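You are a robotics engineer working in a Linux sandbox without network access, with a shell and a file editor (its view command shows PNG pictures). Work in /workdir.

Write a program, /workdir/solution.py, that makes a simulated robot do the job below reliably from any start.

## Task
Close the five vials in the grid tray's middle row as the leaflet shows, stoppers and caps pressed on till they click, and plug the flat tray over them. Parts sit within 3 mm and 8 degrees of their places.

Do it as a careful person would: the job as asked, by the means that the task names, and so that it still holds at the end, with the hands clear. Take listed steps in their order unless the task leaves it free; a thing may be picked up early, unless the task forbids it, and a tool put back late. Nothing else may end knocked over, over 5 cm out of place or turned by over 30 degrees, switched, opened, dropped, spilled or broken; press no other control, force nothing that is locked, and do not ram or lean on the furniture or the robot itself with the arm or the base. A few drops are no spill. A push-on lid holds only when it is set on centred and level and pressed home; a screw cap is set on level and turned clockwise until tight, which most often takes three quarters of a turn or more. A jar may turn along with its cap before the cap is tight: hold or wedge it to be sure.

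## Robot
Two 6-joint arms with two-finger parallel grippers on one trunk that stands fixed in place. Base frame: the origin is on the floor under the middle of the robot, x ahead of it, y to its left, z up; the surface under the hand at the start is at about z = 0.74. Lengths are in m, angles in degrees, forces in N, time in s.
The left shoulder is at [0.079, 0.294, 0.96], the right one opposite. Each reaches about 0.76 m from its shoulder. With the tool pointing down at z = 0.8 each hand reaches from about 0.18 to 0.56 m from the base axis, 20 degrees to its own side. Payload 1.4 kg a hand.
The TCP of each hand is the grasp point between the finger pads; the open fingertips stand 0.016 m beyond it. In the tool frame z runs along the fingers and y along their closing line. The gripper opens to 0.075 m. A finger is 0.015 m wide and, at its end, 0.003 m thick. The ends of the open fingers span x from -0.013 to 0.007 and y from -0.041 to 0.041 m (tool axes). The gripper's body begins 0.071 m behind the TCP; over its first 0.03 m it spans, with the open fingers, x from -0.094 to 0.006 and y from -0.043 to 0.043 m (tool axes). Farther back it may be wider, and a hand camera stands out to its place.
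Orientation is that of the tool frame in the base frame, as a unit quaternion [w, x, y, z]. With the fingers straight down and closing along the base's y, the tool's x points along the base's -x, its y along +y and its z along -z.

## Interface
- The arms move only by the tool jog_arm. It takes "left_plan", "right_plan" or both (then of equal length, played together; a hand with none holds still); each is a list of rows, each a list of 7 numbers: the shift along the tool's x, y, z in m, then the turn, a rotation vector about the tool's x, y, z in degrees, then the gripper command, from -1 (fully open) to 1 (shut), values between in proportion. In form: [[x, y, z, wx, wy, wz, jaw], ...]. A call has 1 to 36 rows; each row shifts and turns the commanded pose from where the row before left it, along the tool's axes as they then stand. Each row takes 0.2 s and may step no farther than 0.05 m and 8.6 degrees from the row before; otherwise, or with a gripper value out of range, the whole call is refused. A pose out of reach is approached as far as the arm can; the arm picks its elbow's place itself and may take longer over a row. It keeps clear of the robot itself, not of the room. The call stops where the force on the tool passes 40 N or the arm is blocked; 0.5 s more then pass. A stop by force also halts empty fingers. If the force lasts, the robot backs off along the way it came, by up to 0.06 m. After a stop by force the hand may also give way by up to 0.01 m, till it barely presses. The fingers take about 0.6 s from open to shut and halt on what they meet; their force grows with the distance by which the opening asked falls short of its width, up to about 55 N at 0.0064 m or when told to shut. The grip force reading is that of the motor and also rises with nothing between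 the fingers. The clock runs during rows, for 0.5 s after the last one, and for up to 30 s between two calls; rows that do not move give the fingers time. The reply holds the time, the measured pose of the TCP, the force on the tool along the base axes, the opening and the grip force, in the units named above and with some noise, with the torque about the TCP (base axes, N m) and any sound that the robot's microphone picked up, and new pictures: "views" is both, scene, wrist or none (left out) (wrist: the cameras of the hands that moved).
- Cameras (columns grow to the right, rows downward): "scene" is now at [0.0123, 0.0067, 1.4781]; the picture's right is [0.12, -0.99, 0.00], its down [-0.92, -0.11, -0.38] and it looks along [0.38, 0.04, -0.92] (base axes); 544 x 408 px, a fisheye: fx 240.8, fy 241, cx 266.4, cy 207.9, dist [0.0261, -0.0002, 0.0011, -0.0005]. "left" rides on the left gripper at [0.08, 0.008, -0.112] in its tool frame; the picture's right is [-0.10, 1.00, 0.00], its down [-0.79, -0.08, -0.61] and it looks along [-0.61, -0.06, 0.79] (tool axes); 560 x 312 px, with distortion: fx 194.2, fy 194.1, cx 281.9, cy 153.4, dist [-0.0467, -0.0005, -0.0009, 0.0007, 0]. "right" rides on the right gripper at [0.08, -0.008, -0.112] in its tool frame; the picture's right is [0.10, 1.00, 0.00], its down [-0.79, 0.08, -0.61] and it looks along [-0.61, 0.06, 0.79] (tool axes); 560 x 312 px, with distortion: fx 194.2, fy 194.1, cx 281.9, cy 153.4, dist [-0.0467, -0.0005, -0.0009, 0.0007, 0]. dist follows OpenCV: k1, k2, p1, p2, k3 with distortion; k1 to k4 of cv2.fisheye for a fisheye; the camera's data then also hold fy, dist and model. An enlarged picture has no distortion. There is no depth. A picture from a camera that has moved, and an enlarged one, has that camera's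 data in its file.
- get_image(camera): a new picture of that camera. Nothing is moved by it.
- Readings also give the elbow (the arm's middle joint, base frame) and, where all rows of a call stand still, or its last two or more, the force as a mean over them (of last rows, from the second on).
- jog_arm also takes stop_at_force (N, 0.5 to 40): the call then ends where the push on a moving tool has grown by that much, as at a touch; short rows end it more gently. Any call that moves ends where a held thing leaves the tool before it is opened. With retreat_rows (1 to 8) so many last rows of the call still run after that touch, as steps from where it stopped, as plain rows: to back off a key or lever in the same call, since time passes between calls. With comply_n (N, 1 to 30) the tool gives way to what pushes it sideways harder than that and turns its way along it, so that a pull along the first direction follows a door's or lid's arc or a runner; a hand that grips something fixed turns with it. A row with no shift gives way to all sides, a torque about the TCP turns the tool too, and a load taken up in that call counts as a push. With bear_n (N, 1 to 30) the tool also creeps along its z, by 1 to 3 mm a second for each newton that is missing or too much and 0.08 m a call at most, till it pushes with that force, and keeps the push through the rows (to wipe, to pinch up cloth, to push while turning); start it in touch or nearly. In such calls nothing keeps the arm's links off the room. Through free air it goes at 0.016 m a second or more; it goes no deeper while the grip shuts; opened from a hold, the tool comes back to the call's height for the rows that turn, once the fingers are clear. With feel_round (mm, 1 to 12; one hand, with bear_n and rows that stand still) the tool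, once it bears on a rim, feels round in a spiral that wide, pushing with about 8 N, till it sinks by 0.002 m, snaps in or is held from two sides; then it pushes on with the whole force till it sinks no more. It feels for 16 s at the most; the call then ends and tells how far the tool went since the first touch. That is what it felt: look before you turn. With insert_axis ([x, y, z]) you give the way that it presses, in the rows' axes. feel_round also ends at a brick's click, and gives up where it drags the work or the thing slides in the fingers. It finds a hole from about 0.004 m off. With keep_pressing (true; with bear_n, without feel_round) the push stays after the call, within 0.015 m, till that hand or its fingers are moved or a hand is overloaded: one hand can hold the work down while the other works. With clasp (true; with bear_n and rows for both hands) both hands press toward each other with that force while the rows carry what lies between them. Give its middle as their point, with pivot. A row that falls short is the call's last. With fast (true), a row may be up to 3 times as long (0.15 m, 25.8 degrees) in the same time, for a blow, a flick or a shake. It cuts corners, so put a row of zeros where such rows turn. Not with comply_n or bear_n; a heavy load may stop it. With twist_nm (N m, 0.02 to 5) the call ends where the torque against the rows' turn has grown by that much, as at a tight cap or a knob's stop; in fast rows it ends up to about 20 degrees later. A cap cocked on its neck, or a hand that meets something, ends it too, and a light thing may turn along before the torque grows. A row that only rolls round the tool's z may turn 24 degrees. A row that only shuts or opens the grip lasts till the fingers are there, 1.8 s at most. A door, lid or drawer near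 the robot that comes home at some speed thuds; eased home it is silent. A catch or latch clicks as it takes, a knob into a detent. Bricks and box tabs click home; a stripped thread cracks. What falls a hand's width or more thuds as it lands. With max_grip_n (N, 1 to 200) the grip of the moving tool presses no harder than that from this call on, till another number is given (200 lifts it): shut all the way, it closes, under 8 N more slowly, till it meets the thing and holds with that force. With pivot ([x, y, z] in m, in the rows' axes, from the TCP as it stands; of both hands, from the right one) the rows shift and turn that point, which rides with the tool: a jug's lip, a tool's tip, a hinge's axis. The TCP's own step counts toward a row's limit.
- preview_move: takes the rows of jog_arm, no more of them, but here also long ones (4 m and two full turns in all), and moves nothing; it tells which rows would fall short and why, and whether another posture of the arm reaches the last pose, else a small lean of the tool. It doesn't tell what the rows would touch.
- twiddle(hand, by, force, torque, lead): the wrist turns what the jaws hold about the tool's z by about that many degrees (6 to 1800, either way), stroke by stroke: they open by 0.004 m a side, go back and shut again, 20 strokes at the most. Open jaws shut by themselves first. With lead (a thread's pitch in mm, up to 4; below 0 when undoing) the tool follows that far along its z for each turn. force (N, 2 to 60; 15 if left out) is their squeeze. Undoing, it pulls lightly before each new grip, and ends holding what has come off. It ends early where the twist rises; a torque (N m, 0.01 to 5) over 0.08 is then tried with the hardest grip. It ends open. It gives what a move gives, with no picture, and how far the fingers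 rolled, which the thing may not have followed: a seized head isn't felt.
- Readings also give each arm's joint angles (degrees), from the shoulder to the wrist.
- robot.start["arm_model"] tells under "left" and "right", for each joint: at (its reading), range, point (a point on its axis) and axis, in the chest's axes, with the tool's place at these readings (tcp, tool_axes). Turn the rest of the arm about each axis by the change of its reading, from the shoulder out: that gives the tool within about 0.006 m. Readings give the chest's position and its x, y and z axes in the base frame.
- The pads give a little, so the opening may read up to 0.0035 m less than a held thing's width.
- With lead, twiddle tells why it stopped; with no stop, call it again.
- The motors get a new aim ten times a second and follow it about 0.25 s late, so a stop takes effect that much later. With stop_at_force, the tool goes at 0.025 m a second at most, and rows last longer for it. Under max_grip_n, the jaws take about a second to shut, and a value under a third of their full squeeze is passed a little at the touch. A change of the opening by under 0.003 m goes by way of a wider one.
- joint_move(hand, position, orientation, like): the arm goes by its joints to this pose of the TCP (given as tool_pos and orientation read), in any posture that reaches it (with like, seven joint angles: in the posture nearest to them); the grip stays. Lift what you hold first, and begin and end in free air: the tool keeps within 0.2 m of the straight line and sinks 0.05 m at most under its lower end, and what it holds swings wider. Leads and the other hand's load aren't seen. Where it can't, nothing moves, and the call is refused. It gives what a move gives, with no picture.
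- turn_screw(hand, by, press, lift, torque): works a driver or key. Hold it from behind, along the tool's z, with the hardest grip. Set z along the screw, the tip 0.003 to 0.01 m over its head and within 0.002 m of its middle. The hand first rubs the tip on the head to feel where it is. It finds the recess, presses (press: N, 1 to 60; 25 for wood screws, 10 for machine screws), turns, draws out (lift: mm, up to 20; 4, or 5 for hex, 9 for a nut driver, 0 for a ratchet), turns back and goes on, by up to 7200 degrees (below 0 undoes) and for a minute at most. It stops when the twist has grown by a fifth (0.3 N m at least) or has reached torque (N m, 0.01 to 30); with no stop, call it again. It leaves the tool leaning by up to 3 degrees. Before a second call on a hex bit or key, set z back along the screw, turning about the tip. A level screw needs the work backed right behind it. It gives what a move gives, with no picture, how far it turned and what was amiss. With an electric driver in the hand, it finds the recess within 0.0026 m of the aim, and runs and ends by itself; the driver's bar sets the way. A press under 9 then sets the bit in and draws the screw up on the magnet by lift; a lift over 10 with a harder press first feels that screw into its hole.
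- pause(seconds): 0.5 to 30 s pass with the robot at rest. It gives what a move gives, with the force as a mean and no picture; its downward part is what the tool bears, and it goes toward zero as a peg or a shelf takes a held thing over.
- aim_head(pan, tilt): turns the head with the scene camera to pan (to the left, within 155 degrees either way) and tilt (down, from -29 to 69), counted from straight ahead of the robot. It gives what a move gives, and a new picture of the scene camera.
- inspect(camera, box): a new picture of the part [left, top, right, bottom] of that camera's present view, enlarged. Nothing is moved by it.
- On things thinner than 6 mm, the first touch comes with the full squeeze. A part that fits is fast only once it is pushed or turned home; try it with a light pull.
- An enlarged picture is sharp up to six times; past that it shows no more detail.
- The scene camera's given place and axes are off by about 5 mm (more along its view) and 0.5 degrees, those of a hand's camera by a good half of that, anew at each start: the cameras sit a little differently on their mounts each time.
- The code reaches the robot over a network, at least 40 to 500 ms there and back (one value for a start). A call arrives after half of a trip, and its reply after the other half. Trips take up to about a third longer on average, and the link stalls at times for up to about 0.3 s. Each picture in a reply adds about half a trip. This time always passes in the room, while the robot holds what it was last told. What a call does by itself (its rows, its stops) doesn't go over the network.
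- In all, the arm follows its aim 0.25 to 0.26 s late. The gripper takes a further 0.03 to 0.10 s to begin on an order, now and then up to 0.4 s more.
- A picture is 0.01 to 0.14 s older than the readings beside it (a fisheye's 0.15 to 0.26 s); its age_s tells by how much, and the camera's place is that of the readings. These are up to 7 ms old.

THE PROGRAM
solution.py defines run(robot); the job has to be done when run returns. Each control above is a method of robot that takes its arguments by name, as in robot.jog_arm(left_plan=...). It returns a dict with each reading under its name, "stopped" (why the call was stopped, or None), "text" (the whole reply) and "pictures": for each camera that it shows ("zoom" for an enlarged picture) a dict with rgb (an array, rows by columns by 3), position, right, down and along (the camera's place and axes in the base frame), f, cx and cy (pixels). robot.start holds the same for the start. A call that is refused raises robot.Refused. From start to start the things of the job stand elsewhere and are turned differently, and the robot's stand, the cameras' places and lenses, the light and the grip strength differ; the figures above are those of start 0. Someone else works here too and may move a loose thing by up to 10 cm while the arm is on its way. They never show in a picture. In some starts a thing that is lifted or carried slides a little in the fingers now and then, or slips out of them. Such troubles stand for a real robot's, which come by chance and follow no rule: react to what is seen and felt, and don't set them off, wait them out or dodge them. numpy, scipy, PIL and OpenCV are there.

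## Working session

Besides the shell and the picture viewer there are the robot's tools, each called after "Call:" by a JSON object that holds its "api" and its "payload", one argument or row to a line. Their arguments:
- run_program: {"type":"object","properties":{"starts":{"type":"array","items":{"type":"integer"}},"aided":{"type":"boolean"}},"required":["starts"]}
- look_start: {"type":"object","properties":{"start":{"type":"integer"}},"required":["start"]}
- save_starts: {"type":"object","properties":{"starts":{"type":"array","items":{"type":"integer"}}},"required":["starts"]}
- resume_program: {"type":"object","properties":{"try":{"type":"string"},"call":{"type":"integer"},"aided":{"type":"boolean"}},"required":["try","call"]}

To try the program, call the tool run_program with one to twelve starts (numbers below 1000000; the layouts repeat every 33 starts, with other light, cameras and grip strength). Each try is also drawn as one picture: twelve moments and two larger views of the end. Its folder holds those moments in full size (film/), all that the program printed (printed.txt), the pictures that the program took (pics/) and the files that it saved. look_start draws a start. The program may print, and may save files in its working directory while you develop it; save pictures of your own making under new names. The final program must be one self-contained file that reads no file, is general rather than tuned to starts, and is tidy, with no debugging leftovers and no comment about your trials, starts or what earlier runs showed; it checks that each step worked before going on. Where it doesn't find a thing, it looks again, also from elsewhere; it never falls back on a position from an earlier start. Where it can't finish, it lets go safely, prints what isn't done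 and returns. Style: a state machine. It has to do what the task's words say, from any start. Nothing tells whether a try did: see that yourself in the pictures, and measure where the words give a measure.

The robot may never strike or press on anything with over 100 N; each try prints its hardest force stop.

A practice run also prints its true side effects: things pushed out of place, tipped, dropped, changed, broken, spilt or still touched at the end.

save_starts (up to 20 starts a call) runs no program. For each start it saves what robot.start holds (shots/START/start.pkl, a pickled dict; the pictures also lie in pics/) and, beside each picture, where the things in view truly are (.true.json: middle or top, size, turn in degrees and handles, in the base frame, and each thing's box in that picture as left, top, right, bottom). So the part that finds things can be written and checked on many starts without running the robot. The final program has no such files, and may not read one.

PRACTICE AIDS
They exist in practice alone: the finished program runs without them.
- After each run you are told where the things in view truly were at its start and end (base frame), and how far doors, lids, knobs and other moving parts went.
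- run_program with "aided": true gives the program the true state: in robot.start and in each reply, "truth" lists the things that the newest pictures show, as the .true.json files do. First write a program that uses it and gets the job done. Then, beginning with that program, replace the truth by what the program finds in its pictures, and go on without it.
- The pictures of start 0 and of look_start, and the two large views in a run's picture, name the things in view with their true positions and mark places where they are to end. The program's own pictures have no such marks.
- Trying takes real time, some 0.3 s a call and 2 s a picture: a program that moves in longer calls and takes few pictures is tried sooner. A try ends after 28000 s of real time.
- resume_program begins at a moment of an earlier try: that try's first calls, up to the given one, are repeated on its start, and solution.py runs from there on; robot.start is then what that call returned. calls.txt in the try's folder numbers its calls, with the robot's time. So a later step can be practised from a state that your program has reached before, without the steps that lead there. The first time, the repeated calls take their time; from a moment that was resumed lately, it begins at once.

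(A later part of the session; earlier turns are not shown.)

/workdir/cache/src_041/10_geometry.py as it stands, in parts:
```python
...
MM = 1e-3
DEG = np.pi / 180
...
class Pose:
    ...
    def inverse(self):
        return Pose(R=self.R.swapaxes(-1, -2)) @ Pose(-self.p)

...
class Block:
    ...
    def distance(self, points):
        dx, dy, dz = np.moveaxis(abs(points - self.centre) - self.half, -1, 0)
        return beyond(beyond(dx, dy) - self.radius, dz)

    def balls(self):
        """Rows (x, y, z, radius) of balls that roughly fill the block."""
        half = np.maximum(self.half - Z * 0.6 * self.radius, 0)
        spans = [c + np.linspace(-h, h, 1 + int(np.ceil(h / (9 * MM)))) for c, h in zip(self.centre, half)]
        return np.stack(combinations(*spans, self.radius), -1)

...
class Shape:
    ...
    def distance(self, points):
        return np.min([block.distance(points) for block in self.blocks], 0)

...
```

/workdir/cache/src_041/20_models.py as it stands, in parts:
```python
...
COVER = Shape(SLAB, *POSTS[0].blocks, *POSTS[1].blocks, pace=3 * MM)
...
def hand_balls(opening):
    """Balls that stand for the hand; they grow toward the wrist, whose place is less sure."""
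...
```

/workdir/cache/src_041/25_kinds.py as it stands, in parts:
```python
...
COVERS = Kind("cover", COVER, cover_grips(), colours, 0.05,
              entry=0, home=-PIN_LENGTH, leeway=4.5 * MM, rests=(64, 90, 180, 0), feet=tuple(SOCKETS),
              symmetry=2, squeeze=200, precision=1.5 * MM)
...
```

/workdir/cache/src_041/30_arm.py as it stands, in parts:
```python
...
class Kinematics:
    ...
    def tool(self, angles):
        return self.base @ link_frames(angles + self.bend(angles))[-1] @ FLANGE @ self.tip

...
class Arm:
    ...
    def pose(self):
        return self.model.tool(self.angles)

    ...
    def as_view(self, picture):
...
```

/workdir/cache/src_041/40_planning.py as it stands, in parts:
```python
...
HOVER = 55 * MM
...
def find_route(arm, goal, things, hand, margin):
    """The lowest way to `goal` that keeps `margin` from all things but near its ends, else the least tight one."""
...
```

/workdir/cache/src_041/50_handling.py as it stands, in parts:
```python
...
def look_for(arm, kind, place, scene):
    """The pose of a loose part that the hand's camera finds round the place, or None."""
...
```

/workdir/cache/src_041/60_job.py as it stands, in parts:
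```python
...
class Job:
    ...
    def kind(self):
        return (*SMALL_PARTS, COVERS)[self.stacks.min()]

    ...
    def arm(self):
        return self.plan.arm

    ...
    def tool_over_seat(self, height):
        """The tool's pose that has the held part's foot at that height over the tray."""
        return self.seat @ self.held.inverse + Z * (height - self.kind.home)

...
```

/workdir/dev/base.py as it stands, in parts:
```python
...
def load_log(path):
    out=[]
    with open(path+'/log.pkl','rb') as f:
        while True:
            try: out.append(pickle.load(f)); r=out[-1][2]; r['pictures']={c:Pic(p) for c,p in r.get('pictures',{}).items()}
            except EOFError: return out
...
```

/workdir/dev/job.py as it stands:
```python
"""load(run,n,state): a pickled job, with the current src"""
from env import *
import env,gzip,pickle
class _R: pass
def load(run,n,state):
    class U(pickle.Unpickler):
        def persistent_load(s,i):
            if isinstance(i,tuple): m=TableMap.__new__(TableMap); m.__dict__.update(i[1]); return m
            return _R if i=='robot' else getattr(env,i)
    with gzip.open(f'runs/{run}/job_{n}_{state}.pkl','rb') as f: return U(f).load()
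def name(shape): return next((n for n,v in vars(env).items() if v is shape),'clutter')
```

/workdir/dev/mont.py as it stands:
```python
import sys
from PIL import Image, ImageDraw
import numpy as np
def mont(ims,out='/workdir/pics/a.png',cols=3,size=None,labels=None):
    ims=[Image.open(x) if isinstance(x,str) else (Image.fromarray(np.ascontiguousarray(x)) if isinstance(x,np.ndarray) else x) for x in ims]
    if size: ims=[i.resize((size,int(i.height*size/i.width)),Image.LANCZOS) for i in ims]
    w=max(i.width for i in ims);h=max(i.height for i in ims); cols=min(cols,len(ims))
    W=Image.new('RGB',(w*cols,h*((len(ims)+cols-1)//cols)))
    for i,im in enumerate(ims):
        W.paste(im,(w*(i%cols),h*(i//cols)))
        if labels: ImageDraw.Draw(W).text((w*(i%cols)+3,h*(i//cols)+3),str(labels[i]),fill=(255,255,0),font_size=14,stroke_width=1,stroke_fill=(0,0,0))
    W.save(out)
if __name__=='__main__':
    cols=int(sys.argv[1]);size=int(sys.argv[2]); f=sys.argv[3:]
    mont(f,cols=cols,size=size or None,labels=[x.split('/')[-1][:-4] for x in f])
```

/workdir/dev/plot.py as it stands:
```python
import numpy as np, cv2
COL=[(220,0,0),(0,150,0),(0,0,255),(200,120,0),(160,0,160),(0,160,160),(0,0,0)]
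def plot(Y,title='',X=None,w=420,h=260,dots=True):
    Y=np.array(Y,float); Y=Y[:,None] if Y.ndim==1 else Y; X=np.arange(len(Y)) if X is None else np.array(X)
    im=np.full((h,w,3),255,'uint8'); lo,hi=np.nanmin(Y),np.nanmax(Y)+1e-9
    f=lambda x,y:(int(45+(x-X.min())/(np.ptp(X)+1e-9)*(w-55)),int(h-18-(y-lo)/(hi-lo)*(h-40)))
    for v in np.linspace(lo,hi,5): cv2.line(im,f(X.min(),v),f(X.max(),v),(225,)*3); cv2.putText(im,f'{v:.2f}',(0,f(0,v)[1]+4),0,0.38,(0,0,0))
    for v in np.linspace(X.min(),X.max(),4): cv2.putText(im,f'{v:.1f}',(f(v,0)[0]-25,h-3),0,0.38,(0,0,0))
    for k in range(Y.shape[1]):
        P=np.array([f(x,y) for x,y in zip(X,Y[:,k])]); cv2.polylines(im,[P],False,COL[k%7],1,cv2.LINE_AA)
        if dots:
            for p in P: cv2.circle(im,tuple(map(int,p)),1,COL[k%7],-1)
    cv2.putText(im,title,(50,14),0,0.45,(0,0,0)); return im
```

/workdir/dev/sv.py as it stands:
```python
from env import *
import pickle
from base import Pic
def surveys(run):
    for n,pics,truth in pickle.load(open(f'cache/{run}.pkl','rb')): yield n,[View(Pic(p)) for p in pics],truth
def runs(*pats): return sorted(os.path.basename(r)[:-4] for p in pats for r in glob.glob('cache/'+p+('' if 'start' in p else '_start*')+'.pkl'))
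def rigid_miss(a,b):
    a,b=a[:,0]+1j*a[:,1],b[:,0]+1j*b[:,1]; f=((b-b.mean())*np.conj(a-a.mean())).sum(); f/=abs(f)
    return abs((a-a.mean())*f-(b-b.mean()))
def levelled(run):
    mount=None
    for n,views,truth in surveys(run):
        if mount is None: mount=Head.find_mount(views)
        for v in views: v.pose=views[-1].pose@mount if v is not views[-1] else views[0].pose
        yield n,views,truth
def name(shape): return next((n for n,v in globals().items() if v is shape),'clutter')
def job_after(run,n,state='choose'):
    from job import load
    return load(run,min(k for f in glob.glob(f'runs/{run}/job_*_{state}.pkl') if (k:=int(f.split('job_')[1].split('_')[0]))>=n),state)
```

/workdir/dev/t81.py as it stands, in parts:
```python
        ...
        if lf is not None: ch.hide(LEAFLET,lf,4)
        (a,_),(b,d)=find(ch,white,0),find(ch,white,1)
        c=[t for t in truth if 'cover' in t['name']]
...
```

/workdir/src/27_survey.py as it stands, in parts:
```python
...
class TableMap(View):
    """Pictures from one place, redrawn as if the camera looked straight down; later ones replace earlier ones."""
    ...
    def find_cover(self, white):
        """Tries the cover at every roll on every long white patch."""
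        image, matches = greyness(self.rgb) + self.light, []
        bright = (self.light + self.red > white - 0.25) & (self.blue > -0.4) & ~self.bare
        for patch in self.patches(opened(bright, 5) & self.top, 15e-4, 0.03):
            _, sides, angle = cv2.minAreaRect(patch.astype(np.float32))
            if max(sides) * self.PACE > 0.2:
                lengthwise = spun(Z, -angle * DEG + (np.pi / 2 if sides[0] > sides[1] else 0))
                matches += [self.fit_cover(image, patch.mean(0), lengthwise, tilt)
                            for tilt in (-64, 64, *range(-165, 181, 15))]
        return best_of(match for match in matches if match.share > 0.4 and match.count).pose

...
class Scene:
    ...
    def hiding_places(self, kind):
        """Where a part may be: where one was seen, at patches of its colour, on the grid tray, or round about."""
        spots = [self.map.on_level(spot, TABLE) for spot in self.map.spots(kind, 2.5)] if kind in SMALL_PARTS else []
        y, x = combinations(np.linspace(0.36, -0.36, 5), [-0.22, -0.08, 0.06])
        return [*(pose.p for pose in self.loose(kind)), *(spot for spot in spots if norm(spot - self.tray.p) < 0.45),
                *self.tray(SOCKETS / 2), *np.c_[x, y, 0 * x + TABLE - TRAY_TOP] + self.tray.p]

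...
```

```bash
cd /workdir; export OMP_NUM_THREADS=1 OPENBLAS_NUM_THREADS=1
python3 - <<'E'
import re,glob,collections
D=collections.defaultdict(list)
for f in glob.glob('runs/03[125678]*/printed.txt')+glob.glob('runs/04*/printed.txt'):
    st=None
    for l in open(f):
        m=re.match(r'#\d+ t=\d+ (\w+) ',l)
        if m: st=m[1]
        m=re.match(r'\s+#(\d+) cover \[.*tilt \S+ (\S+) (\d+)(.*)',l)
        if m: D[st].append((float(m[2]),f[5:-12],m[1],m[4]))
for k,v in D.items(): v.sort(); print(k,len(v),*v[:6],sep='\n   ')
E
cd dev; cat > t82.py <<'E'
from job import *
from base import Pic
run='041_start90'; L=load_log('runs/'+run); j=load(run,1130,'pick'); arm=j.arms[1]
v=arm.as_view(L[1130][2]['pictures']['right'])
j0=load(run,1128,'choose'); place=j0.scene.hiding_places(COVERS)[0]
arm.look=lambda:v
p=look_for(arm,COVERS,place,j0.scene); print(place,p and (p.p*1e3,p.tilt/DEG))
ch=TableMap([v],place,0.12+COVER.size)
mont([v.rgb.astype('uint8'),ch.rgb.clip(0,255).astype('uint8')[::-1,::-1]],cols=2,size=560)
E
python3 t82.py
```

```text
PICK
   105
   (0.56, '041_start90', '1132', ' [-20.7  69.7  -7.2] 0 0.5')
   (0.75, '041_start87', '1038', ' [ 0.4 -1.8  3.2] 2 0.1')
   (0.77, '031_start46', '1014', ' [3.5 4.4 1.1] 0 0.3')
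   (0.77, '037_start54', '975', '')
   (0.78, '032_start21', '956', '')
   (0.78, '038_start68', '946', '')
HAND_OVER
   68
   (0.32, '037_start50', '991', '')
   (0.59, '038_start88', '995', '')
   (0.59, '040_start283', '1041', ' [-5.1  2.5 -5.1] 17 -0.3')
   (0.6, '031_start33', '1185', ' [-0.4  2.2  0.3] 91 0.3')
   (0.62, '031_start33', '1190', ' [-5.  -8.3  5. ] 90 0.1')
   (0.63, '035_start45', '976', ' [-1.6  4.6  0.5] 15 0.6')
CARRY
   88
   (0.62, '035_start79', '962', ' [-3.7  0.3 -0.6] 3 -0.4')
   (0.64, '040_start250', '1028', ' [-3.9  0.8  1.3] 2 0.0')
   (0.67, '036_start100', '1235', ' [-9.  -0.7  0.1] 0 -0.3')
   (0.69, '035_start66', '1088', ' [-3.4  5.3  0.7] 8 0.4')
   (0.69, '038_start72', '1005', '')
   (0.69, '040_start217', '1075', ' [1.8 6.2 0.2] 3 -0.3')
ALIGN
   193
   (0.75, '037_start80', '1000', '')
   (0.76, '035_start39', '1077', ' [-1.4 -5.   0.2] 1 0.4')
   (0.76, '038_start72', '1007', '')
   (0.78, '037_start80', '972', '')
   (0.79, '037_start80', '966', '')
   (0.8, '035_start76', '1140', ' [-4.  -3.7  1.4] 1 -0.6')
INSERT
   96
   (0.77, '038_start72', '1027', '')
   (0.82, '040_start250', '1050', ' [-4.5  1.   0.3] 0 0.1')
   (0.85, '031_start40', '1047', ' [-9.8 -0.4  1.2] 0 0.5')
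   (0.85, '032_start28', '978', '')
   (0.85, '037_start59', '1042', '')
   (0.85, '037_start61', '1002', '')
CHECK
   86
   (0.8, '037_start80', '1031', '')
   (0.81, '038_start72', '1033', '')
   (0.84, '038_start63', '1003', '')
   (0.84, '040_start250', '1056', ' [-4.9  1.2  2.2] 0 0.2')
   (0.86, '037_start61', '1008', '')
   (0.86, '038_start88', '1038', '')
SET_DOWN
   17
   (0.0, '040_start166', '1016', ' [-9.7  2.   4.8] 58 -0.8')
   (0.5, '032_start22', '1090', '')
   (0.51, '036_start55', '1129', ' [-47.1  -0.7 -18.3] 114 -0.5')
   (0.75, '031_start34', '1061', ' [-6.6  0.4  3.8] 66 -1.4')
   (0.76, '038_start133', '1072', '')
   (0.78, '032_start20', '931', '')
[ 0.5 -0.1  0.8] (array([ 461.4, -251.5,  741.3]), np.float64(28.956419464156205))
```

View /workdir/pics/a.png

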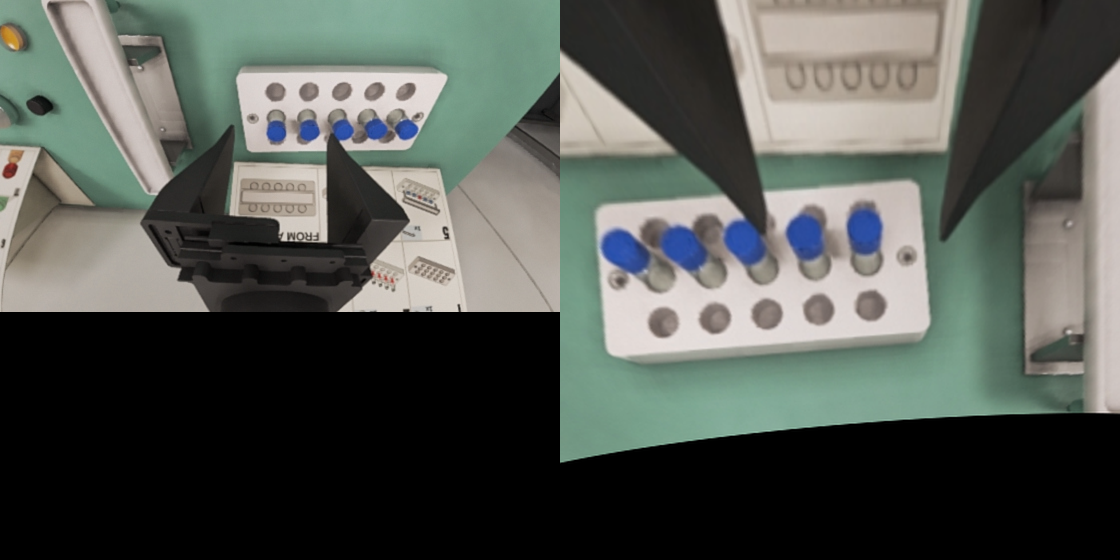

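```bash
cd /workdir/dev; export OMP_NUM_THREADS=1 OPENBLAS_NUM_THREADS=1
cat >> t82.py <<'E'
import env
b=env.best_of
def bo(ms):
    m=b(ms); print('best',m.share,m.count,m.pose and m.pose.p*1e3,m.pose and m.pose.tilt/DEG); return m
TableMap.find_cover.__globals__['best_of']=bo
look_for(arm,COVERS,place,j0.scene); print(COVER.size)
COVER.size*=2; look_for(arm,COVERS,place,j0.scene)
E
python3 t82.py
sed -e "s/(a,_),(b,d)=find(ch,white,0),find(ch,white,1)/b,d=find(ch,white,1); a=b/" -e "s/print(run,n,'d%.0f'%d.*/print('%.2f'%b.share,int(b.count),run,n,f(b),c and c[0]['tilt'],flush=True)/" t81.py > t83.py; timeout 500 python3 t83.py 024 029 031 032 035 | sort -n | head -12
```

```text
[ 0.5 -0.1  0.8] (array([ 461.4, -251.5,  741.3]), np.float64(28.956419464156205))
best 0.48507462686567165 10.869565217391303 [ 461.4 -251.5  741.3] 28.956419464156205
0.14148073324348226
best 0.6578947368421053 150.0 [ 511.3 -407.   746.2] 63.78904167036677
0.00 0 024_start17 904 none 41
0.59 199 031_start42 3 178 0.59 117 e17 164
0.60 183 035_start75 980 175 0.60 110 e10 164
0.60 192 024_start9 3 174 0.60 114 e16 164
0.60 195 024_start9 974 174 0.60 118 e16 164
0.60 197 035_start75 3 165 0.60 117 e2 164
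0.60 201 031_start42 1100 178 0.60 121 e17 164
0.75 273 029_start1 3  89 0.75 206 e3 90
0.76 276 035_start67 3  89 0.76 212 e4 90
0.76 281 029_start1 1141  89 0.76 213 e3 90
0.77 280 031_start1 3  89 0.77 215 e3 90
0.77 280 031_start34 3  89 0.77 215 e3 90
```

```bash
cd /workdir; export OMP_NUM_THREADS=1 OPENBLAS_NUM_THREADS=1
sed -i 's/if match.share > 0.4 and match.count).pose/if match.share > 0.4 and match.count > 40).pose/' src/27_survey.py; dev/build.sh dev/trace.py
cd dev; python3 tl.py 041_start221 903 919 "grid tray"; python3 tl.py 041_start155 880 900 "grid tray" | head -30; grep -n -A8 "MAKE_ROOM" ../runs/041_start{155,188,254}/printed.txt | grep -E "plan|any|resting|PICK" | cut -c1-200
```

```text
903 inspect scene ([537.0, 55.0, 754.0], 0, -99.0)
904 jog_arm  right 36 t 1593 [661.  -57.7 795.1] w 39.3 g 0 [ 0.  -0.6  3.3]   ([537.0, 55.0, 754.0], 0, -99.0)
905 jog_arm  right 7 t 1595 [661.8 -58.2 772.3] w 39.3 g 0 [-0.4  1.2  2.7]   ([537.0, 55.0, 754.0], 0, -99.0)
906 inspect right ([537.0, 55.0, 754.0], 0, -99.0)
907 jog_arm  right 3 t 1598 [666.7 -55.2 766.5] w 39.3 g 0 [0.3 0.9 2.2]   ([537.0, 55.0, 754.0], 0, -99.0)
908 jog_arm  right 2 t 1600 [665.9 -54.4 764. ] w 39.3 g 0 [-6.6 -1.5  2.4]   ([537.0, 55.0, 754.0], 0, -99.0)
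909 jog_arm  right 2 t 1601 [664.6 -54.  757.5] w 39.3 g 0 [-9.  -2.9  2.5]   ([537.0, 55.0, 754.0], 0, -99.0)
910 jog_arm  right 4 t 1603 [665.6 -53.4 748. ] w 39.3 g 0 [-12.7  -4.2   2.7]   ([537.0, 55.0, 754.0], 0, -99.0)
911 inspect right ([537.0, 55.0, 754.0], 0, -99.0)
912 jog_arm  right 2 t 1605 [667.6 -49.7 748. ] w 39.3 g 0 [ 0.1 -0.8  2.8]   ([537.0, 55.0, 754.0], 0, -99.0)
913 jog_arm  right 2 t 1606 [670.  -49.  745.9] w 39.3 g 0 [-0.4  0.8  2.5]   ([537.0, 55.0, 754.0], 0, -99.0)
914 jog_arm  right 2 t 1608 [668.7 -50.4 744.1] w 39.3 g 0 [-2.3 -0.1  2.8]   ([537.0, 55.0, 754.0], 0, -99.0)
915 jog_arm  right 3 t 1610 [670.3 -49.2 744.3] w 24.5 g 31 [0.8 0.3 2.4]   ([537.0, 55.0, 754.0], 0, -99.0)
916 jog_arm  right 4 t 1612 [671.3 -48.6 758.4] w 24.5 g 31 [ 7.3  1.8 -3.4]   ([537.0, 55.0, 754.0], 0, -99.0)
917 jog_arm  right 18 t 1617 [533.2  -4.9 820.6] w 24.5 g 30 [-1.  -0.3 -2.2]   ([528.0, 59.0, 754.0], 0, -103.0)
918 inspect right ([528.0, 59.0, 754.0], 0, -103.0)
919 get_image right ([528.0, 59.0, 754.0], 0, -103.0)
880 inspect scene ([538.0, 56.0, 754.0], 0, -94.0)
881 inspect scene ([538.0, 56.0, 754.0], 0, -94.0)
882 inspect scene ([538.0, 56.0, 754.0], 0, -94.0)
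883 inspect scene ([538.0, 56.0, 754.0], 0, -94.0)
884 jog_arm  right 36 t 1276 [663.1 -91.2 825.3] w 39.7 g 0 [-11.8  -3.2   1.7]   ([538.0, 56.0, 754.0], 0, -94.0)
885 jog_arm  right 11 t 1279 [661.4 -54.7 772.5] w 39.7 g 0 [-0.2 -0.5  3.8]   ([538.0, 56.0, 754.0], 0, -94.0)
886 inspect right ([538.0, 56.0, 754.0], 0, -94.0)
887 jog_arm  right 3 t 1281 [662.5 -51.7 766.1] w 39.7 g 0 [-8.4 -3.3  2.2]   ([538.0, 56.0, 754.0], 0, -94.0)
888 jog_arm  right 2 t 1282 [662.5 -51.5 763.6] w 39.7 g 0 [-12.6  -4.3   2.3]   ([538.0, 56.0, 754.0], 0, -94.0)
889 jog_arm  right 2 t 1284 [664.8 -49.6 765.8] w 39.7 g 0 [-11.4  -4.2   2.9]   ([538.0, 56.0, 754.0], 0, -94.0)
890 jog_arm  right 2 t 1285 [664.4 -49.9 763.5] w 39.7 g 0 [-12.7  -5.1   3.1]   ([538.0, 56.0, 754.0], 0, -94.0)
891 jog_arm  right 2 t 1286 [662.9 -50.9 758.1] w 39.7 g 0 [-12.2  -4.4   2.7]   ([538.0, 56.0, 754.0], 0, -94.0)
892 jog_arm  right 4 t 1287 [663.6 -51.  748.9] w 39.7 g 0 [-12.4  -4.7   3. ]   ([538.0, 56.0, 754.0], 0, -94.0)
893 inspect right ([538.0, 56.0, 754.0], 0, -94.0)
894 jog_arm  right 2 t 1289 [664.6 -50.4 744.2] w 39.7 g 0 [-12.3  -4.2   2.2]   ([538.0, 56.0, 754.0], 0, -94.0)
895 jog_arm  right 2 t 1290 [665.8 -50.5 744. ] w 39.7 g 0 [-12.1  -4.5   3.1]   ([538.0, 56.0, 754.0], 0, -94.0)
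896 jog_arm  right 3 t 1292 [668.4 -48.  746.2] w 24.3 g 30 [-10.6  -4.6   2.5]   ([538.0, 56.0, 754.0], 0, -94.0)
897 jog_arm  right 4 t 1294 [667.6 -49.9 758.3] w 24.3 g 30 [ 1.3 -0.6 -3.9]   ([538.0, 56.0, 754.0], 0, -94.0)
898 jog_arm  right 20 t 1298 [538.4  -1.3 825.5] w 24.3 g 31 [ 5.6  2.8 -2.2]   ([538.0, 56.0, 754.0], 0, -94.0)
899 inspect right ([538.0, 56.0, 754.0], 0, -94.0)
900 get_image right ([538.0, 56.0, 754.0], 0, -94.0)
../runs/041_start155/printed.txt-359-   plan right seat 1 cost 2.2 part [655.5 -40.  740. ] tilt 0 slant 50 [-7.6  0.  18.8] [ 21.  74. -41.  11.   7.  -6.] [ 27.  50.  -5.   4.  21. -20.]
../runs/041_start155/printed.txt-360-#883 t=1262 PICK cap [3 2 3 3 3]
../runs/041_start155/printed.txt-361-    #886 any [ 1.8  2.6 -1.9] [-0.1  0.7 -0. ] tilt 0.7 1.0 150
../runs/041_start155/printed.txt-362-    #893 resting [ 2.3 -0.6 -0.3] [-0.2  0.3  0. ] tilt 1.0 0.79 117
../runs/041_start188/printed.txt-377-   plan right seat 1 cost 2.1 part [661.8 -44.5 740. ] tilt 0 slant 50 [-7.6  0.  18.8] [ 19.  76. -46.  16.  16. -14.] [ 29.  48.  -1.   0.  16. -14.]
../runs/041_start188/printed.txt-378-#925 t=1221 PICK cap [3 2 3 3 3]
../runs/041_start188/printed.txt-379-    #928 any [ 3.4  1.2 -3. ] [-0.   0.4  0. ] tilt 0.4 1.0 150
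../runs/041_start188/printed.txt-380-    #935 resting [ 2.1  1.8 -0.5] [-0.1  0.3  0. ] tilt 0.7 0.69 103
../runs/041_start254/printed.txt-377-   plan right seat 1 cost 2.1 part [663.9 -38.4 740. ] tilt 0 slant 50 [-7.6  0.  18.8] [ 19.  76. -45.  15.  15. -14.] [ 29.  48.  -1.   1.  16. -15.]
../runs/041_start254/printed.txt-378-#936 t=1340 PICK cap [3 2 3 3 3]
../runs/041_start254/printed.txt-379-    #939 any [ 3.1  1.4 -2.9] [-0.2  0.5  0. ] tilt 0.6 1.0 150
../runs/041_start254/printed.txt-380-    #945 resting [ 2.2  0.4 -0.7] [-0.2  0.2  0. ] tilt 0.9 0.89 133
```

```bash
cd /workdir; cat src/30_arm.py; cat dev/show.py
```

```text
# ---------------------------------------------------------------- arms

SHOULDER, UPPER_ARM, FOREARM, WRIST = 0.02 * X, 0.264 * Z, 0.245 * X + 0.06 * Z, 0.074 * X
LINKS = ((Z, SHOULDER), (Y, UPPER_ARM), (Y, FOREARM), (Y, WRIST), (Z, 0 * X), (X, 0 * X))
FLANGE = spun(Y, np.pi / 2) @ Pose([0.044, 0, 0.1663])
LOWEST_ANGLES = np.array([-135, -12, -60, -83, -72, -112]) * DEG
HIGHEST_ANGLES = np.array([135, 110, 62, 83, 72, 112]) * DEG
STIFFNESS = np.array([80, 100, 100, 10, 10, 10])
MOST_FRICTION = np.array([20, 20, 11])
NO_LOAD = np.zeros((0, 4))


def link_frames(angles):
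    """The frames at the ends of an arm's links, from its base."""
    steps = (spun(axis, angle) @ Pose(link) for (axis, link), angle in zip(LINKS, np.moveaxis(angles, -1, 0)))
    return list(itertools.accumulate(steps, Pose.__matmul__))


def joint_angles(tool):
    """The angles, elbow up, for a tool pose given from the arm's base; out of reach the arm comes out straight."""
    wrist = tool @ FLANGE.inverse
    swing = bearing(wrist.p)
    wrist = spun(Z, -swing) @ wrist
    R = wrist.R
    pitch, roll = np.arctan2(-R[..., 2, 0], R[..., 0, 0]), np.arctan2(-R[..., 1, 2], R[..., 1, 1])
    span = wrist.p - SHOULDER - spun(Y, pitch)(WRIST)
    upper, fore = norm(UPPER_ARM), norm(FOREARM)
    bend = np.arccos(np.clip((norm(span) ** 2 - upper ** 2 - fore ** 2) / (2 * upper * fore), -1, 1))
    shoulder = np.arctan2(span[..., 0], span[..., 2]) - np.arctan2(fore * np.sin(bend), upper + fore * np.cos(bend))
    elbow = bend - np.arctan2(FOREARM[0], FOREARM[2])
    return np.stack([swing, shoulder, elbow, pitch - shoulder - elbow, np.arcsin(R[..., 1, 0].clip(-1, 1)), roll], -1)


def slack(angles):
    """How far the joints are from the nearest end of their ranges."""
    return np.minimum(angles - LOWEST_ANGLES, HIGHEST_ANGLES - angles).min(-1)


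def rows_between(start, goal, jaw, pace):
    shift, spin = goal.p - start.p, turn_of(start.R.T @ goal.R)
    count = int(np.ceil(max(1, norm(shift) / pace, norm(spin) / min(8 * DEG, 5 * pace))))
    return [[*map(float, shift @ start.R @ turn(spin * i / count) / count), *map(float, spin / count / DEG), jaw]
            for i in range(count)]


class Kinematics:
    """Where the tool truly is at the angles that the motors read.

    The errors are: the joints' zeros, their sag, a shift and turn at the tool, and those of the head camera's frame.
    """
    SPREAD = np.r_[np.array([1.2, 1.5, 1.5, 3, 2, 3, 0.6, 0.6, 0.6, 0.4, 0.5]) * DEG,
                   [0.7 * MM] * 3, [0.3 * DEG] * 3, 8 * MM, 8 * MM, 2 * MM, 0.4 * DEG]
    USUAL_SAG = np.array([0.4, 0.3, 0.6, 0.9, 0.5]) * DEG

    def __init__(self, base, errors=0 * SPREAD):
        self.errors = errors
        self.base = spun(Z, errors[20]) @ Pose(base) + errors[17:20]
        self.tip = Pose().stepped(errors[11:17])

    def bend(self, angles):
        _, upper, elbow, wrist, yaw, _ = np.moveaxis(angles, -1, 0)
        fore, pitch = np.cos(upper + elbow - 0.24), upper + elbow + wrist
        k = self.errors[6:11] + self.USUAL_SAG
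        return self.errors[:6] + np.stack([0 * yaw, k[0] * np.sin(upper) + k[1] * fore, k[2] * fore,
                                           k[3] * np.cos(pitch) * np.cos(yaw), -k[4] * np.sin(pitch) * np.sin(yaw),
                                           0 * yaw], -1)

    def tool(self, angles):
        return self.base @ link_frames(angles + self.bend(angles))[-1] @ FLANGE @ self.tip

    def solve(self, tool):
        bent = joint_angles(self.base.inverse @ tool @ self.tip.inverse)
        return bent - self.bend(bent - self.bend(bent))

    def balls(self, angles, hand):
        """The balls of a hand, and some for the forearm, at each row of angles."""
        _, elbow, wrist, _, _, last = link_frames(angles + self.bend(angles))
        forearm = self.base(np.linspace(wrist.p, elbow.p, 6, axis=1)[:, :3])
        return np.concatenate([placed(self.base @ last @ FLANGE @ self.tip, hand),
                               np.insert(forearm, 3, 42 * MM, axis=2)], 1)


class Arm:
    """One arm, moved in true poses: a model fitted to its camera's pictures corrects the readings."""

    def __init__(self, robot, side):
        self.robot, self.side = robot, side
        joints = np.array(robot.start["arm_model"][side]["point"]) + robot.start["chest position"]
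        self.base = np.r_[joints[0, :2], joints[1, 2]]
        self.model = Kinematics(self.base)
        self.sightings, self.calibrated, self.snapped = [], False, False
        self.take(robot.start)
        self.aim, self.asked_opening = self.read, self.opening
        self.lens = robot.start["pictures"][side]
        self.given_mount = self.mount = self.read.inverse @ View(self.lens).pose
        outward = np.sign(self.base[1])
        self.park = leaning(65 * DEG * outward, 10 * DEG) + self.base + [0.1, 0.25 * outward, 0.04]

    def take(self, reply):
        w, x, y, z = reply[self.side + "_orientation"]
        self.read = Pose(reply[self.side + "_tool_pos"], Rotation.from_quat([x, y, z, w]).as_matrix())
        self.opening = reply[self.side + "_gripper_width"]
        self.force = np.array(reply.get(self.side + "_mean force", reply[self.side + "_ft_force"]))
        for sound in re.findall("snap|click|pop", str(reply.get("heard"))):
            self.snapped = sound != "pop"
        self.reply = reply

    @property
    def angles(self):
        return joint_angles(self.read + -self.base)

    @property
    def pose(self):
        return self.model.tool(self.angles)

    def reading(self, angles):
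        return link_frames(angles)[-1] @ FLANGE + self.base

    def angles_for(self, tool):
        angles = self.model.solve(tool)
        if slack(angles) < -5 * DEG:
            raise Trouble(f"the {self.side} arm cannot reach that far")
        return angles

    def learn(self, landmark, seen):
        """Refits the model, given where a landmark is and where it now seems to be."""
        self.sightings.append((self.angles, self.pose.inverse @ seen))
        angles, from_tool = zip(*self.sightings)
        angles, from_tool = np.array(angles), Pose.stack(from_tool)
        weight = np.r_[[1 / MM] * 3, [4 / DEG] * 3]

        def misses(errors):
            return ((Kinematics(self.base, errors).tool(angles) @ from_tool).step_to(landmark) * weight).ravel()

        errors = self.model.errors
        for scale in (5.0, 1.2):
            errors = robust_fit(misses, errors, Kinematics.SPREAD * scale, scale)
        if norm(misses(errors).reshape(-1, 6)[:, :3]).max() > 10 or norm(errors[17:19]) > 30 * MM:
            raise Trouble(f"the {self.side} hand's views of the grid tray do not agree")
        self.model = Kinematics(self.base, errors)

    def drive(self, legs, rest=0, **options):
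        """Takes the commanded pose through pairs of an aim and a pace, and then stands still for `rest` rows."""
        jaw, rows = float(np.clip(1 - 2 * self.asked_opening / FULLY_OPEN, -1, 1)), []
        for aim, pace in legs:
            rows += rows_between(self.aim, aim, jaw, pace)
            self.aim = aim
        rows += [[0, 0, 0, 0, 0, 0, jaw]] * rest
        for first in range(0, len(rows), 36):
            self.take(self.robot.jog_arm(**{self.side + "_plan": rows[first:first + 36]}, **options))
            if self.reply["stopped"] or "out of reach" in self.reply["text"]:
                self.aim = self.read
                raise Trouble(f"the {self.side} arm stopped short ({self.reply['stopped'] or 'out of reach'})")

    def follow(self, route, rest=0):
        """Moves through free air along pairs of joint angles and a pace."""
        self.drive([(self.reading(angles), pace) for angles, pace in route], rest)
        self.aim = self.aim.stepped(0.3 * self.aim.step_to(self.read))

    def nudge(self, step, pace=6 * MM, rest=1):
        """Adds a shift, or a shift and a turn, to the commanded pose."""
        self.drive([(self.aim.stepped(np.r_[step, np.zeros(6 - len(step))]), pace)], rest)

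    def step_at(self, point, shift, spin):
        """The step of the tool that shifts a point of it, and turns it about that point."""
        return np.r_[shift - np.cross(spin, self.pose.R @ point), spin]

    def slide(self, goal, pace=8 * MM, rest=1):
        """Moves straight to a pose near by."""
        self.nudge(self.read.step_to(self.reading(self.angles_for(goal))), pace, rest)

    def settle(self, goal, within, point=np.zeros(3), tries=6, turn_within=1.2 * DEG):
        """Corrects for friction till a point of the tool is where it would be at `goal`, or the hand is held up."""
        for _ in range(tries):
            miss, spin = goal(point) - self.pose(point), self.pose.step_to(goal)[3:]
            if norm(miss / within) < 1 and norm(spin) < turn_within:
                break
            self.nudge(self.step_at(point, 0.7 * miss, 0.5 * spin))
            if norm(self.force / MOST_FRICTION) > 1:
                self.relax()
                break

    def give(self, point, force):
        """The step of the commanded pose by which the soft joints press a point of the tool with that force."""
        moved = self.reading(self.angles + 1e-5 * np.eye(6))
        torques = (moved(point) - self.read(point)) @ force / 1e-5
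        return torques / STIFFNESS @ self.read.step_to(moved) / 1e-5

    def relax(self, rest=0):
        self.drive([(self.read, 12 * MM)], rest)

    def grip(self, opening, force=200):
        self.asked_opening = min(opening, FULLY_OPEN)
        self.drive([], 3, max_grip_n=force)

    def body(self, tool, opening, load=NO_LOAD):
        """The hand, its load and the forearm, as a thing in the other arm's way."""
        balls = self.model.balls(self.model.solve(tool[None]), np.r_[hand_balls(opening) + [0, 0, 0, 6 * MM], load])
        return Thing(Cloud(balls[0]), Pose())

    def hide_in(self, view):
        ring, frames = circle(12) @ view.pose.R.T, self.model.base @ Pose.stack(link_frames(self.angles))
        for *centre, radius in placed(self.pose, hand_balls(self.opening)):
            view.mask(centre + ring * (radius + 10 * MM))
        for link in (frames.p[:2], [*frames.p[1:3], frames[2](-FOREARM * X)], frames.p[2:4]):
            view.mask(np.concatenate([corner + ring * 56 * MM for corner in link]))

    def as_view(self, picture):
        view = View(picture)
        self.read = view.pose @ self.given_mount.inverse
        view.tool = self.pose
        view.pose = view.tool @ self.mount
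        for slab in finger_slabs(self.opening, 0.8 * MM):
            view.mask(view.tool(slab))
        return view

    def look(self):
        return self.as_view(self.robot.get_image(camera=self.side)["pictures"][self.side])

    def enlarge(self, point, radius):
        box = View(self.lens, self.pose @ self.mount).box_around(point, radius)
        return self.robot.inspect(camera=self.side, box=box)["pictures"]["zoom"]

    def look_at(self, point, radius):
        return self.as_view(self.enlarge(point, radius))

    def find_mount(self):
        """Finds where the camera sits from a picture of the open fingertips."""
        view = View(self.enlarge(self.pose(Z * 8 * MM), 32 * MM), self.given_mount)
        match = best_of(match_edges(view, darkness(view.rgb), fingertips_outline, Pose(shift * MM * X),
                                    [0.02] * 3 + [0.5 * DEG] * 3, (6 * MM, 3 * MM, MM, 0, 0), 0.12)
                        for shift in (0, 4, -4))
        if match.share > 0.6:
            self.mount = match.pose.inverse @ self.given_mount
        return match.share > 0.6
"""show.py RUN filter(s): montage of logged matches. filters: kind=,who=,fn=,n=a-b ; cols=,size=,max="""
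from env import *
from base import load_notes
run=sys.argv[1]; o=dict(a.split('=') for a in sys.argv[2:]); L=load_log('runs/'+run); ims=[];lab=[]
for w,d in load_notes('runs/'+run):
    if w!='match' or any(d[k] not in o[k].split(',') for k in ('kind','who','fn') if k in o): continue
    if 'n' in o and not any(int(r.split('-')[0])<=d['n']<=int(r.split('-')[-1]) for r in o['n'].split(',')): continue
    v=View(list(L[d['n']][2]['pictures'].values())[0],Pose(*d['cam'])); im=v.rgb.astype('uint8')
    v.clear=np.unpackbits(d['clear'])[:v.clear.size].reshape(v.clear.shape); ok=v.shows(v.project(d['pts']))
    if 'raw' not in o: draw(v,d['pts'][ok],(255,0,0),im); draw(v,d['pts'][~ok],(255,255,0),im)
    ims.append(im); lab.append(f"{d['n']} {d['who']} {d['share']:.2f}")
m=int(o.get('max',16)); mont(ims[:m],cols=int(o.get('cols',4)),size=int(o.get('size',480)),labels=lab)
```

```bash
cd /workdir/dev; export OMP_NUM_THREADS=1 OPENBLAS_NUM_THREADS=1
grep -n "tray has been moved\|tray is not where" ../runs/03[2-9]*/printed.txt ../runs/04*/printed.txt | grep -v END | cut -c1-120; grep -h END ../runs/037_start59/printed.txt ../runs/040_start122/printed.txt ../runs/038_start133/printed.txt
sed -n '/^def hand_balls/,/^def /p' ../src/20_models.py
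cat > t84.py <<'E'
from job import *
np.set_printoptions(precision=0,suppress=True,linewidth=200)
for a in sys.argv[1:]:
    run,n=a.split(':'); j=load(run,n,'carry'); arm=j.arm
    hand=np.r_[hand_balls(arm.opening),j.load]
    r=find_route(arm,j.tool_over_seat(HOVER),j.things,hand,20*MM+0.18*j.kind.shape.size)
    A=np.array([arm.angles]+[x[0] for x in r]); b=arm.model.balls(A,hand)
    print(a,'aim-read',(arm.aim.p-arm.read.p)*1e3)
    for q,bb in zip(A,b):
        g=[((s.distance(p.inverse(bb[:,:3]))-bb[:,3]),name(s)) for s,p in j.things]; d,nm=min(g,key=lambda x:x[0].min()); i=d.argmin()
        print('  ',arm.model.tool(q).p*1e3,q/DEG,'gap %.0f'%(d.min()*1e3),nm,hand[i]*1e3 if i<len(hand) else 'fore')
E
python3 t84.py 041_start221:916
```

```text
../runs/040_start122/printed.txt:378:carry: the grid tray is not where it was seen
../runs/041_start221/printed.txt:375:carry: the grid tray has been moved
END; [3 3 3 3 3]; True; {'pick': 16, 'insert': 16, 'press': 5, 'search': 1}; #51 calibrate: ("the right hand's views of the grid tray do not agree")
END; [3 3 3 3 3]; True; {'pick': 18, 'insert': 17, 'press': 5, 'search': 1, 'set_down': 1}; #59 pick: ('the vial is not where it was seen'); #905 carry: ('the grid tray is not where it was seen')
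END; [3 3 3 3 3]; True; {'pick': 18, 'insert': 18, 'press': 5, 'search': 1, 'set_down': 2}; #965 pick: ('the right arm stopped short (stopped in row 4 (right hand): the force on the tool passed i
def hand_balls(opening):
    """Balls that stand for the hand; they grow toward the wrist, whose place is less sure."""
    fingers = [finger_section(opening, side, back * MM, count=2 + back // 20)
               for side in (-1, 1) for back in (0, 7, 14, 22, 32, 42, 52, 64, 86)]
    body = np.stack(combinations(np.linspace(-94, 6, 4), np.linspace(-48, 48, 4), [-71, -101]), -1) * MM
    motors = [[-44, 0, z, 36] for z in (-120, -150, -180)]
    stalk = [[x, 0, -122, 10] for x in (10, 30, 50, 70)]
    camera = [[88 + x, y, z - 122, 5.5] for x, z in ((7, 1), (-1, 7), (-7, -1), (1, -7)) for y in (-12, 12)]
    balls = np.r_[np.pad(np.concatenate(fingers + [body]), ((0, 0), (0, 1))), np.array(motors + stalk + camera) * MM]
    balls[:, 3] += MM + 0.025 * norm(balls[:, :3] - Z * FINGER_TIP)
    return balls


def pad_point(pitch, depth):
041_start221:916 aim-read [-3. -2.  6.]
   [655. -48. 771.] [ 19.  80. -56.  22.  16. -14.] gap 23 LEAFLET [ -5. -15.  16.   1.]
   [653. -46. 776.] [ 20.  78. -54.  22.  16. -14.] gap 29 LEAFLET [ -5. -15.  16.   1.]
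   [650. -44. 782.] [ 20.  77. -52.  21.  16. -14.] gap 34 LEAFLET [ -5. -15.  16.   1.]
   [646. -42. 788.] [ 20.  75. -49.  21.  16. -14.] gap 37 TRAY [  87.   12. -115.   10.]
   [640. -40. 796.] [ 20.  72. -46.  20.  16. -14.] gap 39 STAND [  89.  -12. -129.   11.]
   [631. -36. 809.] [ 21.  68. -41.  19.  16. -14.] gap 41 STAND [  95.  -12. -121.   11.]
   [617. -32. 824.] [ 22.  63. -34.  18.  16. -15.] gap 47 STAND [  95.  -12. -121.   11.]
   [599. -29. 841.] [ 23.  58. -27.  16.  16. -15.] gap 52 TRAY [ 5.  0. 12. 13.]
   [578. -28. 857.] [ 23.  52. -20.  15.  16. -15.] gap 53 CLOSED_VIAL [ 7. 15. 16.  1.]
   [560. -25. 863.] [ 24.  48. -14.  13.  16. -15.] gap 45 CLOSED_VIAL [ 5.  0. 12. 13.]
   [550. -18. 858.] [ 25.  47. -11.  11.  16. -15.] gap 34 CLOSED_VIAL [ 5.  0. 12. 13.]
   [543. -13. 854.] [ 26.  46.  -9.  10.  16. -15.] gap 26 CLOSED_VIAL [ 5.  0. 12. 13.]
   [538.  -9. 852.] [ 27.  46.  -8.   9.  16. -15.] gap 21 CLOSED_VIAL [ 5.  0. 12. 13.]
   [533.  -6. 849.] [ 27.  46.  -7.   8.  16. -15.] gap 17 CLOSED_VIAL [ 5.  0. 12. 13.]
   [528.  -3. 847.] [ 28.  45.  -5.   7.  16. -15.] gap 14 CLOSED_VIAL [ 5.  0. 12. 13.]
   [522.  -0. 844.] [ 28.  45.  -4.   6.  16. -15.] gap 12 CLOSED_VIAL [ 5.  0. 12. 13.]
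   [517.   3. 842.] [ 29.  45.  -3.   5.  16. -15.] gap 9 CLOSED_VIAL [ 5.  0. 12. 13.]
```

```bash
cd /workdir; cat dev/d2.py; cat dev/trace.py; sed -n '914,919p' runs/041_start221/calls.txt | cut -c1-150
```

```text
def run(robot,_run=run):
    global RESUME
    RESUME=('025_start%d'%min({616:2,570:5,558:15}.items(),key=lambda e:abs(e[0]-robot.start['t']))[1],0,'choose'); _run(robot)
import time as _t
_J=[None]; _R=[None]; _C={}; _T=[]
def _truth(name,near):
    r=_R[0].last_truth or []
    c=[t for t in r if t['name'].endswith(name)]
    return min(c,key=lambda t:norm(np.array(t['centre'])-near),default=None)
_me=match_edges; _M=[]
def match_edges(view,image,outline,guess,*a,**k):
    m=_me(view,image,outline,guess,*a,**k); f=sys._getframe(1)
    _M.append((view,outline,guess,m,view.pose,np.packbits(view.clear))); _M[:]=[max(_M,key=lambda e:e[3].merit)]
    return m
def _sight(name):
    f=globals()[name]
    def g(*a,**k):
        _M.clear(); who=sys._getframe(1); r=None
        while who.f_code.co_name.upper() not in State.__members__ and who.f_back: who=who.f_back
        try: r=f(*a,**k); return r
        finally:
            if _M:
                view,outline,guess,m,cam,clear=max(_M,key=lambda e:e[3].merit); _M.clear()
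                guess=next(x for x in a if isinstance(x,Pose)); guess=a[0].pose@guess if name=='sight_held' else guess; d=guess.step_to(m.pose); t=''
                if name=='sight_cover' and (t:=_truth('cover tray',guess.p)): t=(m.pose(COVER.centre)-t['centre'])*1e3,t.get('tilt'),'%.1f'%wrap(bearing(m.pose.R[:,0])/DEG-t['yaw'],180)
                print(f'    #{_R[0].n} {name.split("_")[1]}',d[:3]*1e3,d[3:]/DEG,'tilt %.1f'%(m.pose.tilt/DEG),round(m.share,2),m.count,*(t or ()))
                tool=view.tool or Pose(); eye=m.pose.inverse(cam.p)
                _R[0].note('match',dict(n=_R[0].n,cam=(cam.p,cam.R),tool=(tool.p,tool.R),guess=(guess.p,guess.R),pose=(m.pose.p,m.pose.R),share=m.share,who=who.f_code.co_name,fn=name,kind=_J[0].kind.name,pts=m.pose(drawn(view,outline,m.pose)[0]),clear=clear,tray=_J[0].tray and (_J[0].tray.p,_J[0].tray.R)))
    globals()[name]=g
for _n in ('sight_tray','sight_resting','sight_held','sight_seated','sight_cover','follow_tray','fit_any_rest'): _sight(_n)
def _wrap(name):
    f=getattr(Job,name)
    def g(self,*a,**k):
        print(f'#{_R[0].n} t={max(x.reply["t"] for x in self.arms):.0f} {name.upper()} {self.kind.name} {self.stacks}',flush=True)
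        if name in ('survey','choose','pick','hand_over','align','recover','carry','set_down','press'): _save(self,f'job_{_R[0].n}_{name}.pkl')
        _C[name]=_C.get(name,0)+1
        try: r=f(self,*a,**k)
        except Exception as t:
            _T.append(f'#{_R[0].n} {name}: {t!r}'[:110].replace('Trouble',''))
            if not isinstance(t,Trouble): import traceback; traceback.print_exc(file=sys.stdout)
            raise
        if (name in ('choose','hand_over') and r is not State.SEARCH or r is State.PICK) and self.plan.arm:
            p=self.plan; print('   plan',p.arm.side,'seat',p.place,'cost %.1f'%p.cost,'part',p.part.p*1e3,'tilt %.0f'%(p.part.tilt/DEG),'slant %.0f'%(180-p.grip.poses.tilt/DEG),p.grip.poses.p*1e3,(p.arm.model.solve(p.part@p.grip.poses)/DEG).round(),(p.arm.model.solve(p.target@p.grip.poses)/DEG).round())
        if name=='survey': print('   seen',[len(self.scene.loose(k)) for k in (*SMALL_PARTS,COVERS)],'tray',self.scene.tray.p*1e3,'%.1f'%(bearing(self.scene.tray.R[:,0])/DEG))
        if name=='calibrate': A=[x for x in self.arms if x.calibrated][-1]; print('   errors',A.model.errors[:11]/DEG,A.model.errors[17:20]*1e3,'mount',(A.mount.p-A.given_mount.p)*1e3)
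        return r
    setattr(Job,name,g)
for _s in State:
    if _s is not State.DONE: _wrap(_s.name.lower())
_learn=Arm.learn
def _l(self,p,q):
    before=norm(q.p-p.p); f=self.pose.inverse@q; _learn(self,p,q); print('   learn %.1f %.1f'%(before*1e3,norm((self.pose@f).p-p.p)*1e3))
Arm.learn=_l
_lower=lower
def lower(arm,goal,point,*a,**k):
    target=goal(point)
    n=arm.drive; out=[]; R0=arm.pose; F=spun(Z,bearing(target-arm.pose(arm.mount.p))).R
    def nn(legs,*a,**k):
        tag='W' if len(legs)>1 else 'P' if norm(arm.aim.step_to(legs[0][0])[3:5])>1e-6 else ''
        n(legs,*a,**k); d=(arm.pose(point)-target)@F*1e3; out.append(tag+'(%.1f %.1f %.1f|%.0f%s)'%(*d,arm.force[2],' '+arm.reply['heard'] if 'heard' in arm.reply else ''))
    arm.drive=nn
    try: return _lower(arm,goal,point,*a,**k)
    finally: del arm.drive; print('    lower',*out,'turn %.1f'%(norm(R0.step_to(arm.pose)[3:])/DEG),'w %.1f'%(arm.opening*1e3))
_SING={n:v for n,v in list(globals().items()) if isinstance(v,(Kind,Shape))}
def _save(job,path):
    import gzip
    class P(pickle.Pickler):
        def persistent_id(s,o):
            if o is _R[0]: return 'robot'
            if isinstance(o,TableMap): return ('map',{k:(v.astype('uint8') if k=='rgb' else v) for k,v in o.__dict__.items() if k in ('size','focal','centre','model','dist','pose','top','tool')})
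            if isinstance(o,(Kind,Shape)): return next((n for n,v in _SING.items() if v is o),None)
            if isinstance(o,type) and globals().get(o.__name__) is o: return o.__name__
    with gzip.open(path,'wb',1) as f: P(f).dump(job)
def _load(path):
    import gzip
    class U(pickle.Unpickler):
        def persistent_load(s,i):
            if isinstance(i,tuple): m=TableMap.__new__(TableMap); m.__dict__.update(i[1]); return m
            return _R[0] if i=='robot' else globals()[i]
    with gzip.open(path,'rb') as f: return U(f).load()
def setup(job): return State.SURVEY
RESUME=None
def run(robot):
    _R[0]=robot=Rec(robot)
    if RESUME:
        import glob; run_,n,name=RESUME; _J[0]=_load(f'/workdir/runs/{run_}/job_{n}_{name}.pkl'); setup(_J[0]); st=State[name.upper()]
    else: _J[0]=Job(robot); st=setup(_J[0])
    _J[0].run(st); print(' '*3000+'\nEND',_J[0].stacks,_J[0].covered,{k:v for k,v in _C.items() if k in ('pick','hand_over','insert','press','set_down','search')},*_T[:8],sep='; ')
914 1607.9 s jog_arm
915 1610.1 s jog_arm
916 1611.9 s jog_arm
917 1616.6 s jog_arm
918 1617.2 s inspect
919 1618.0 s get_image
```

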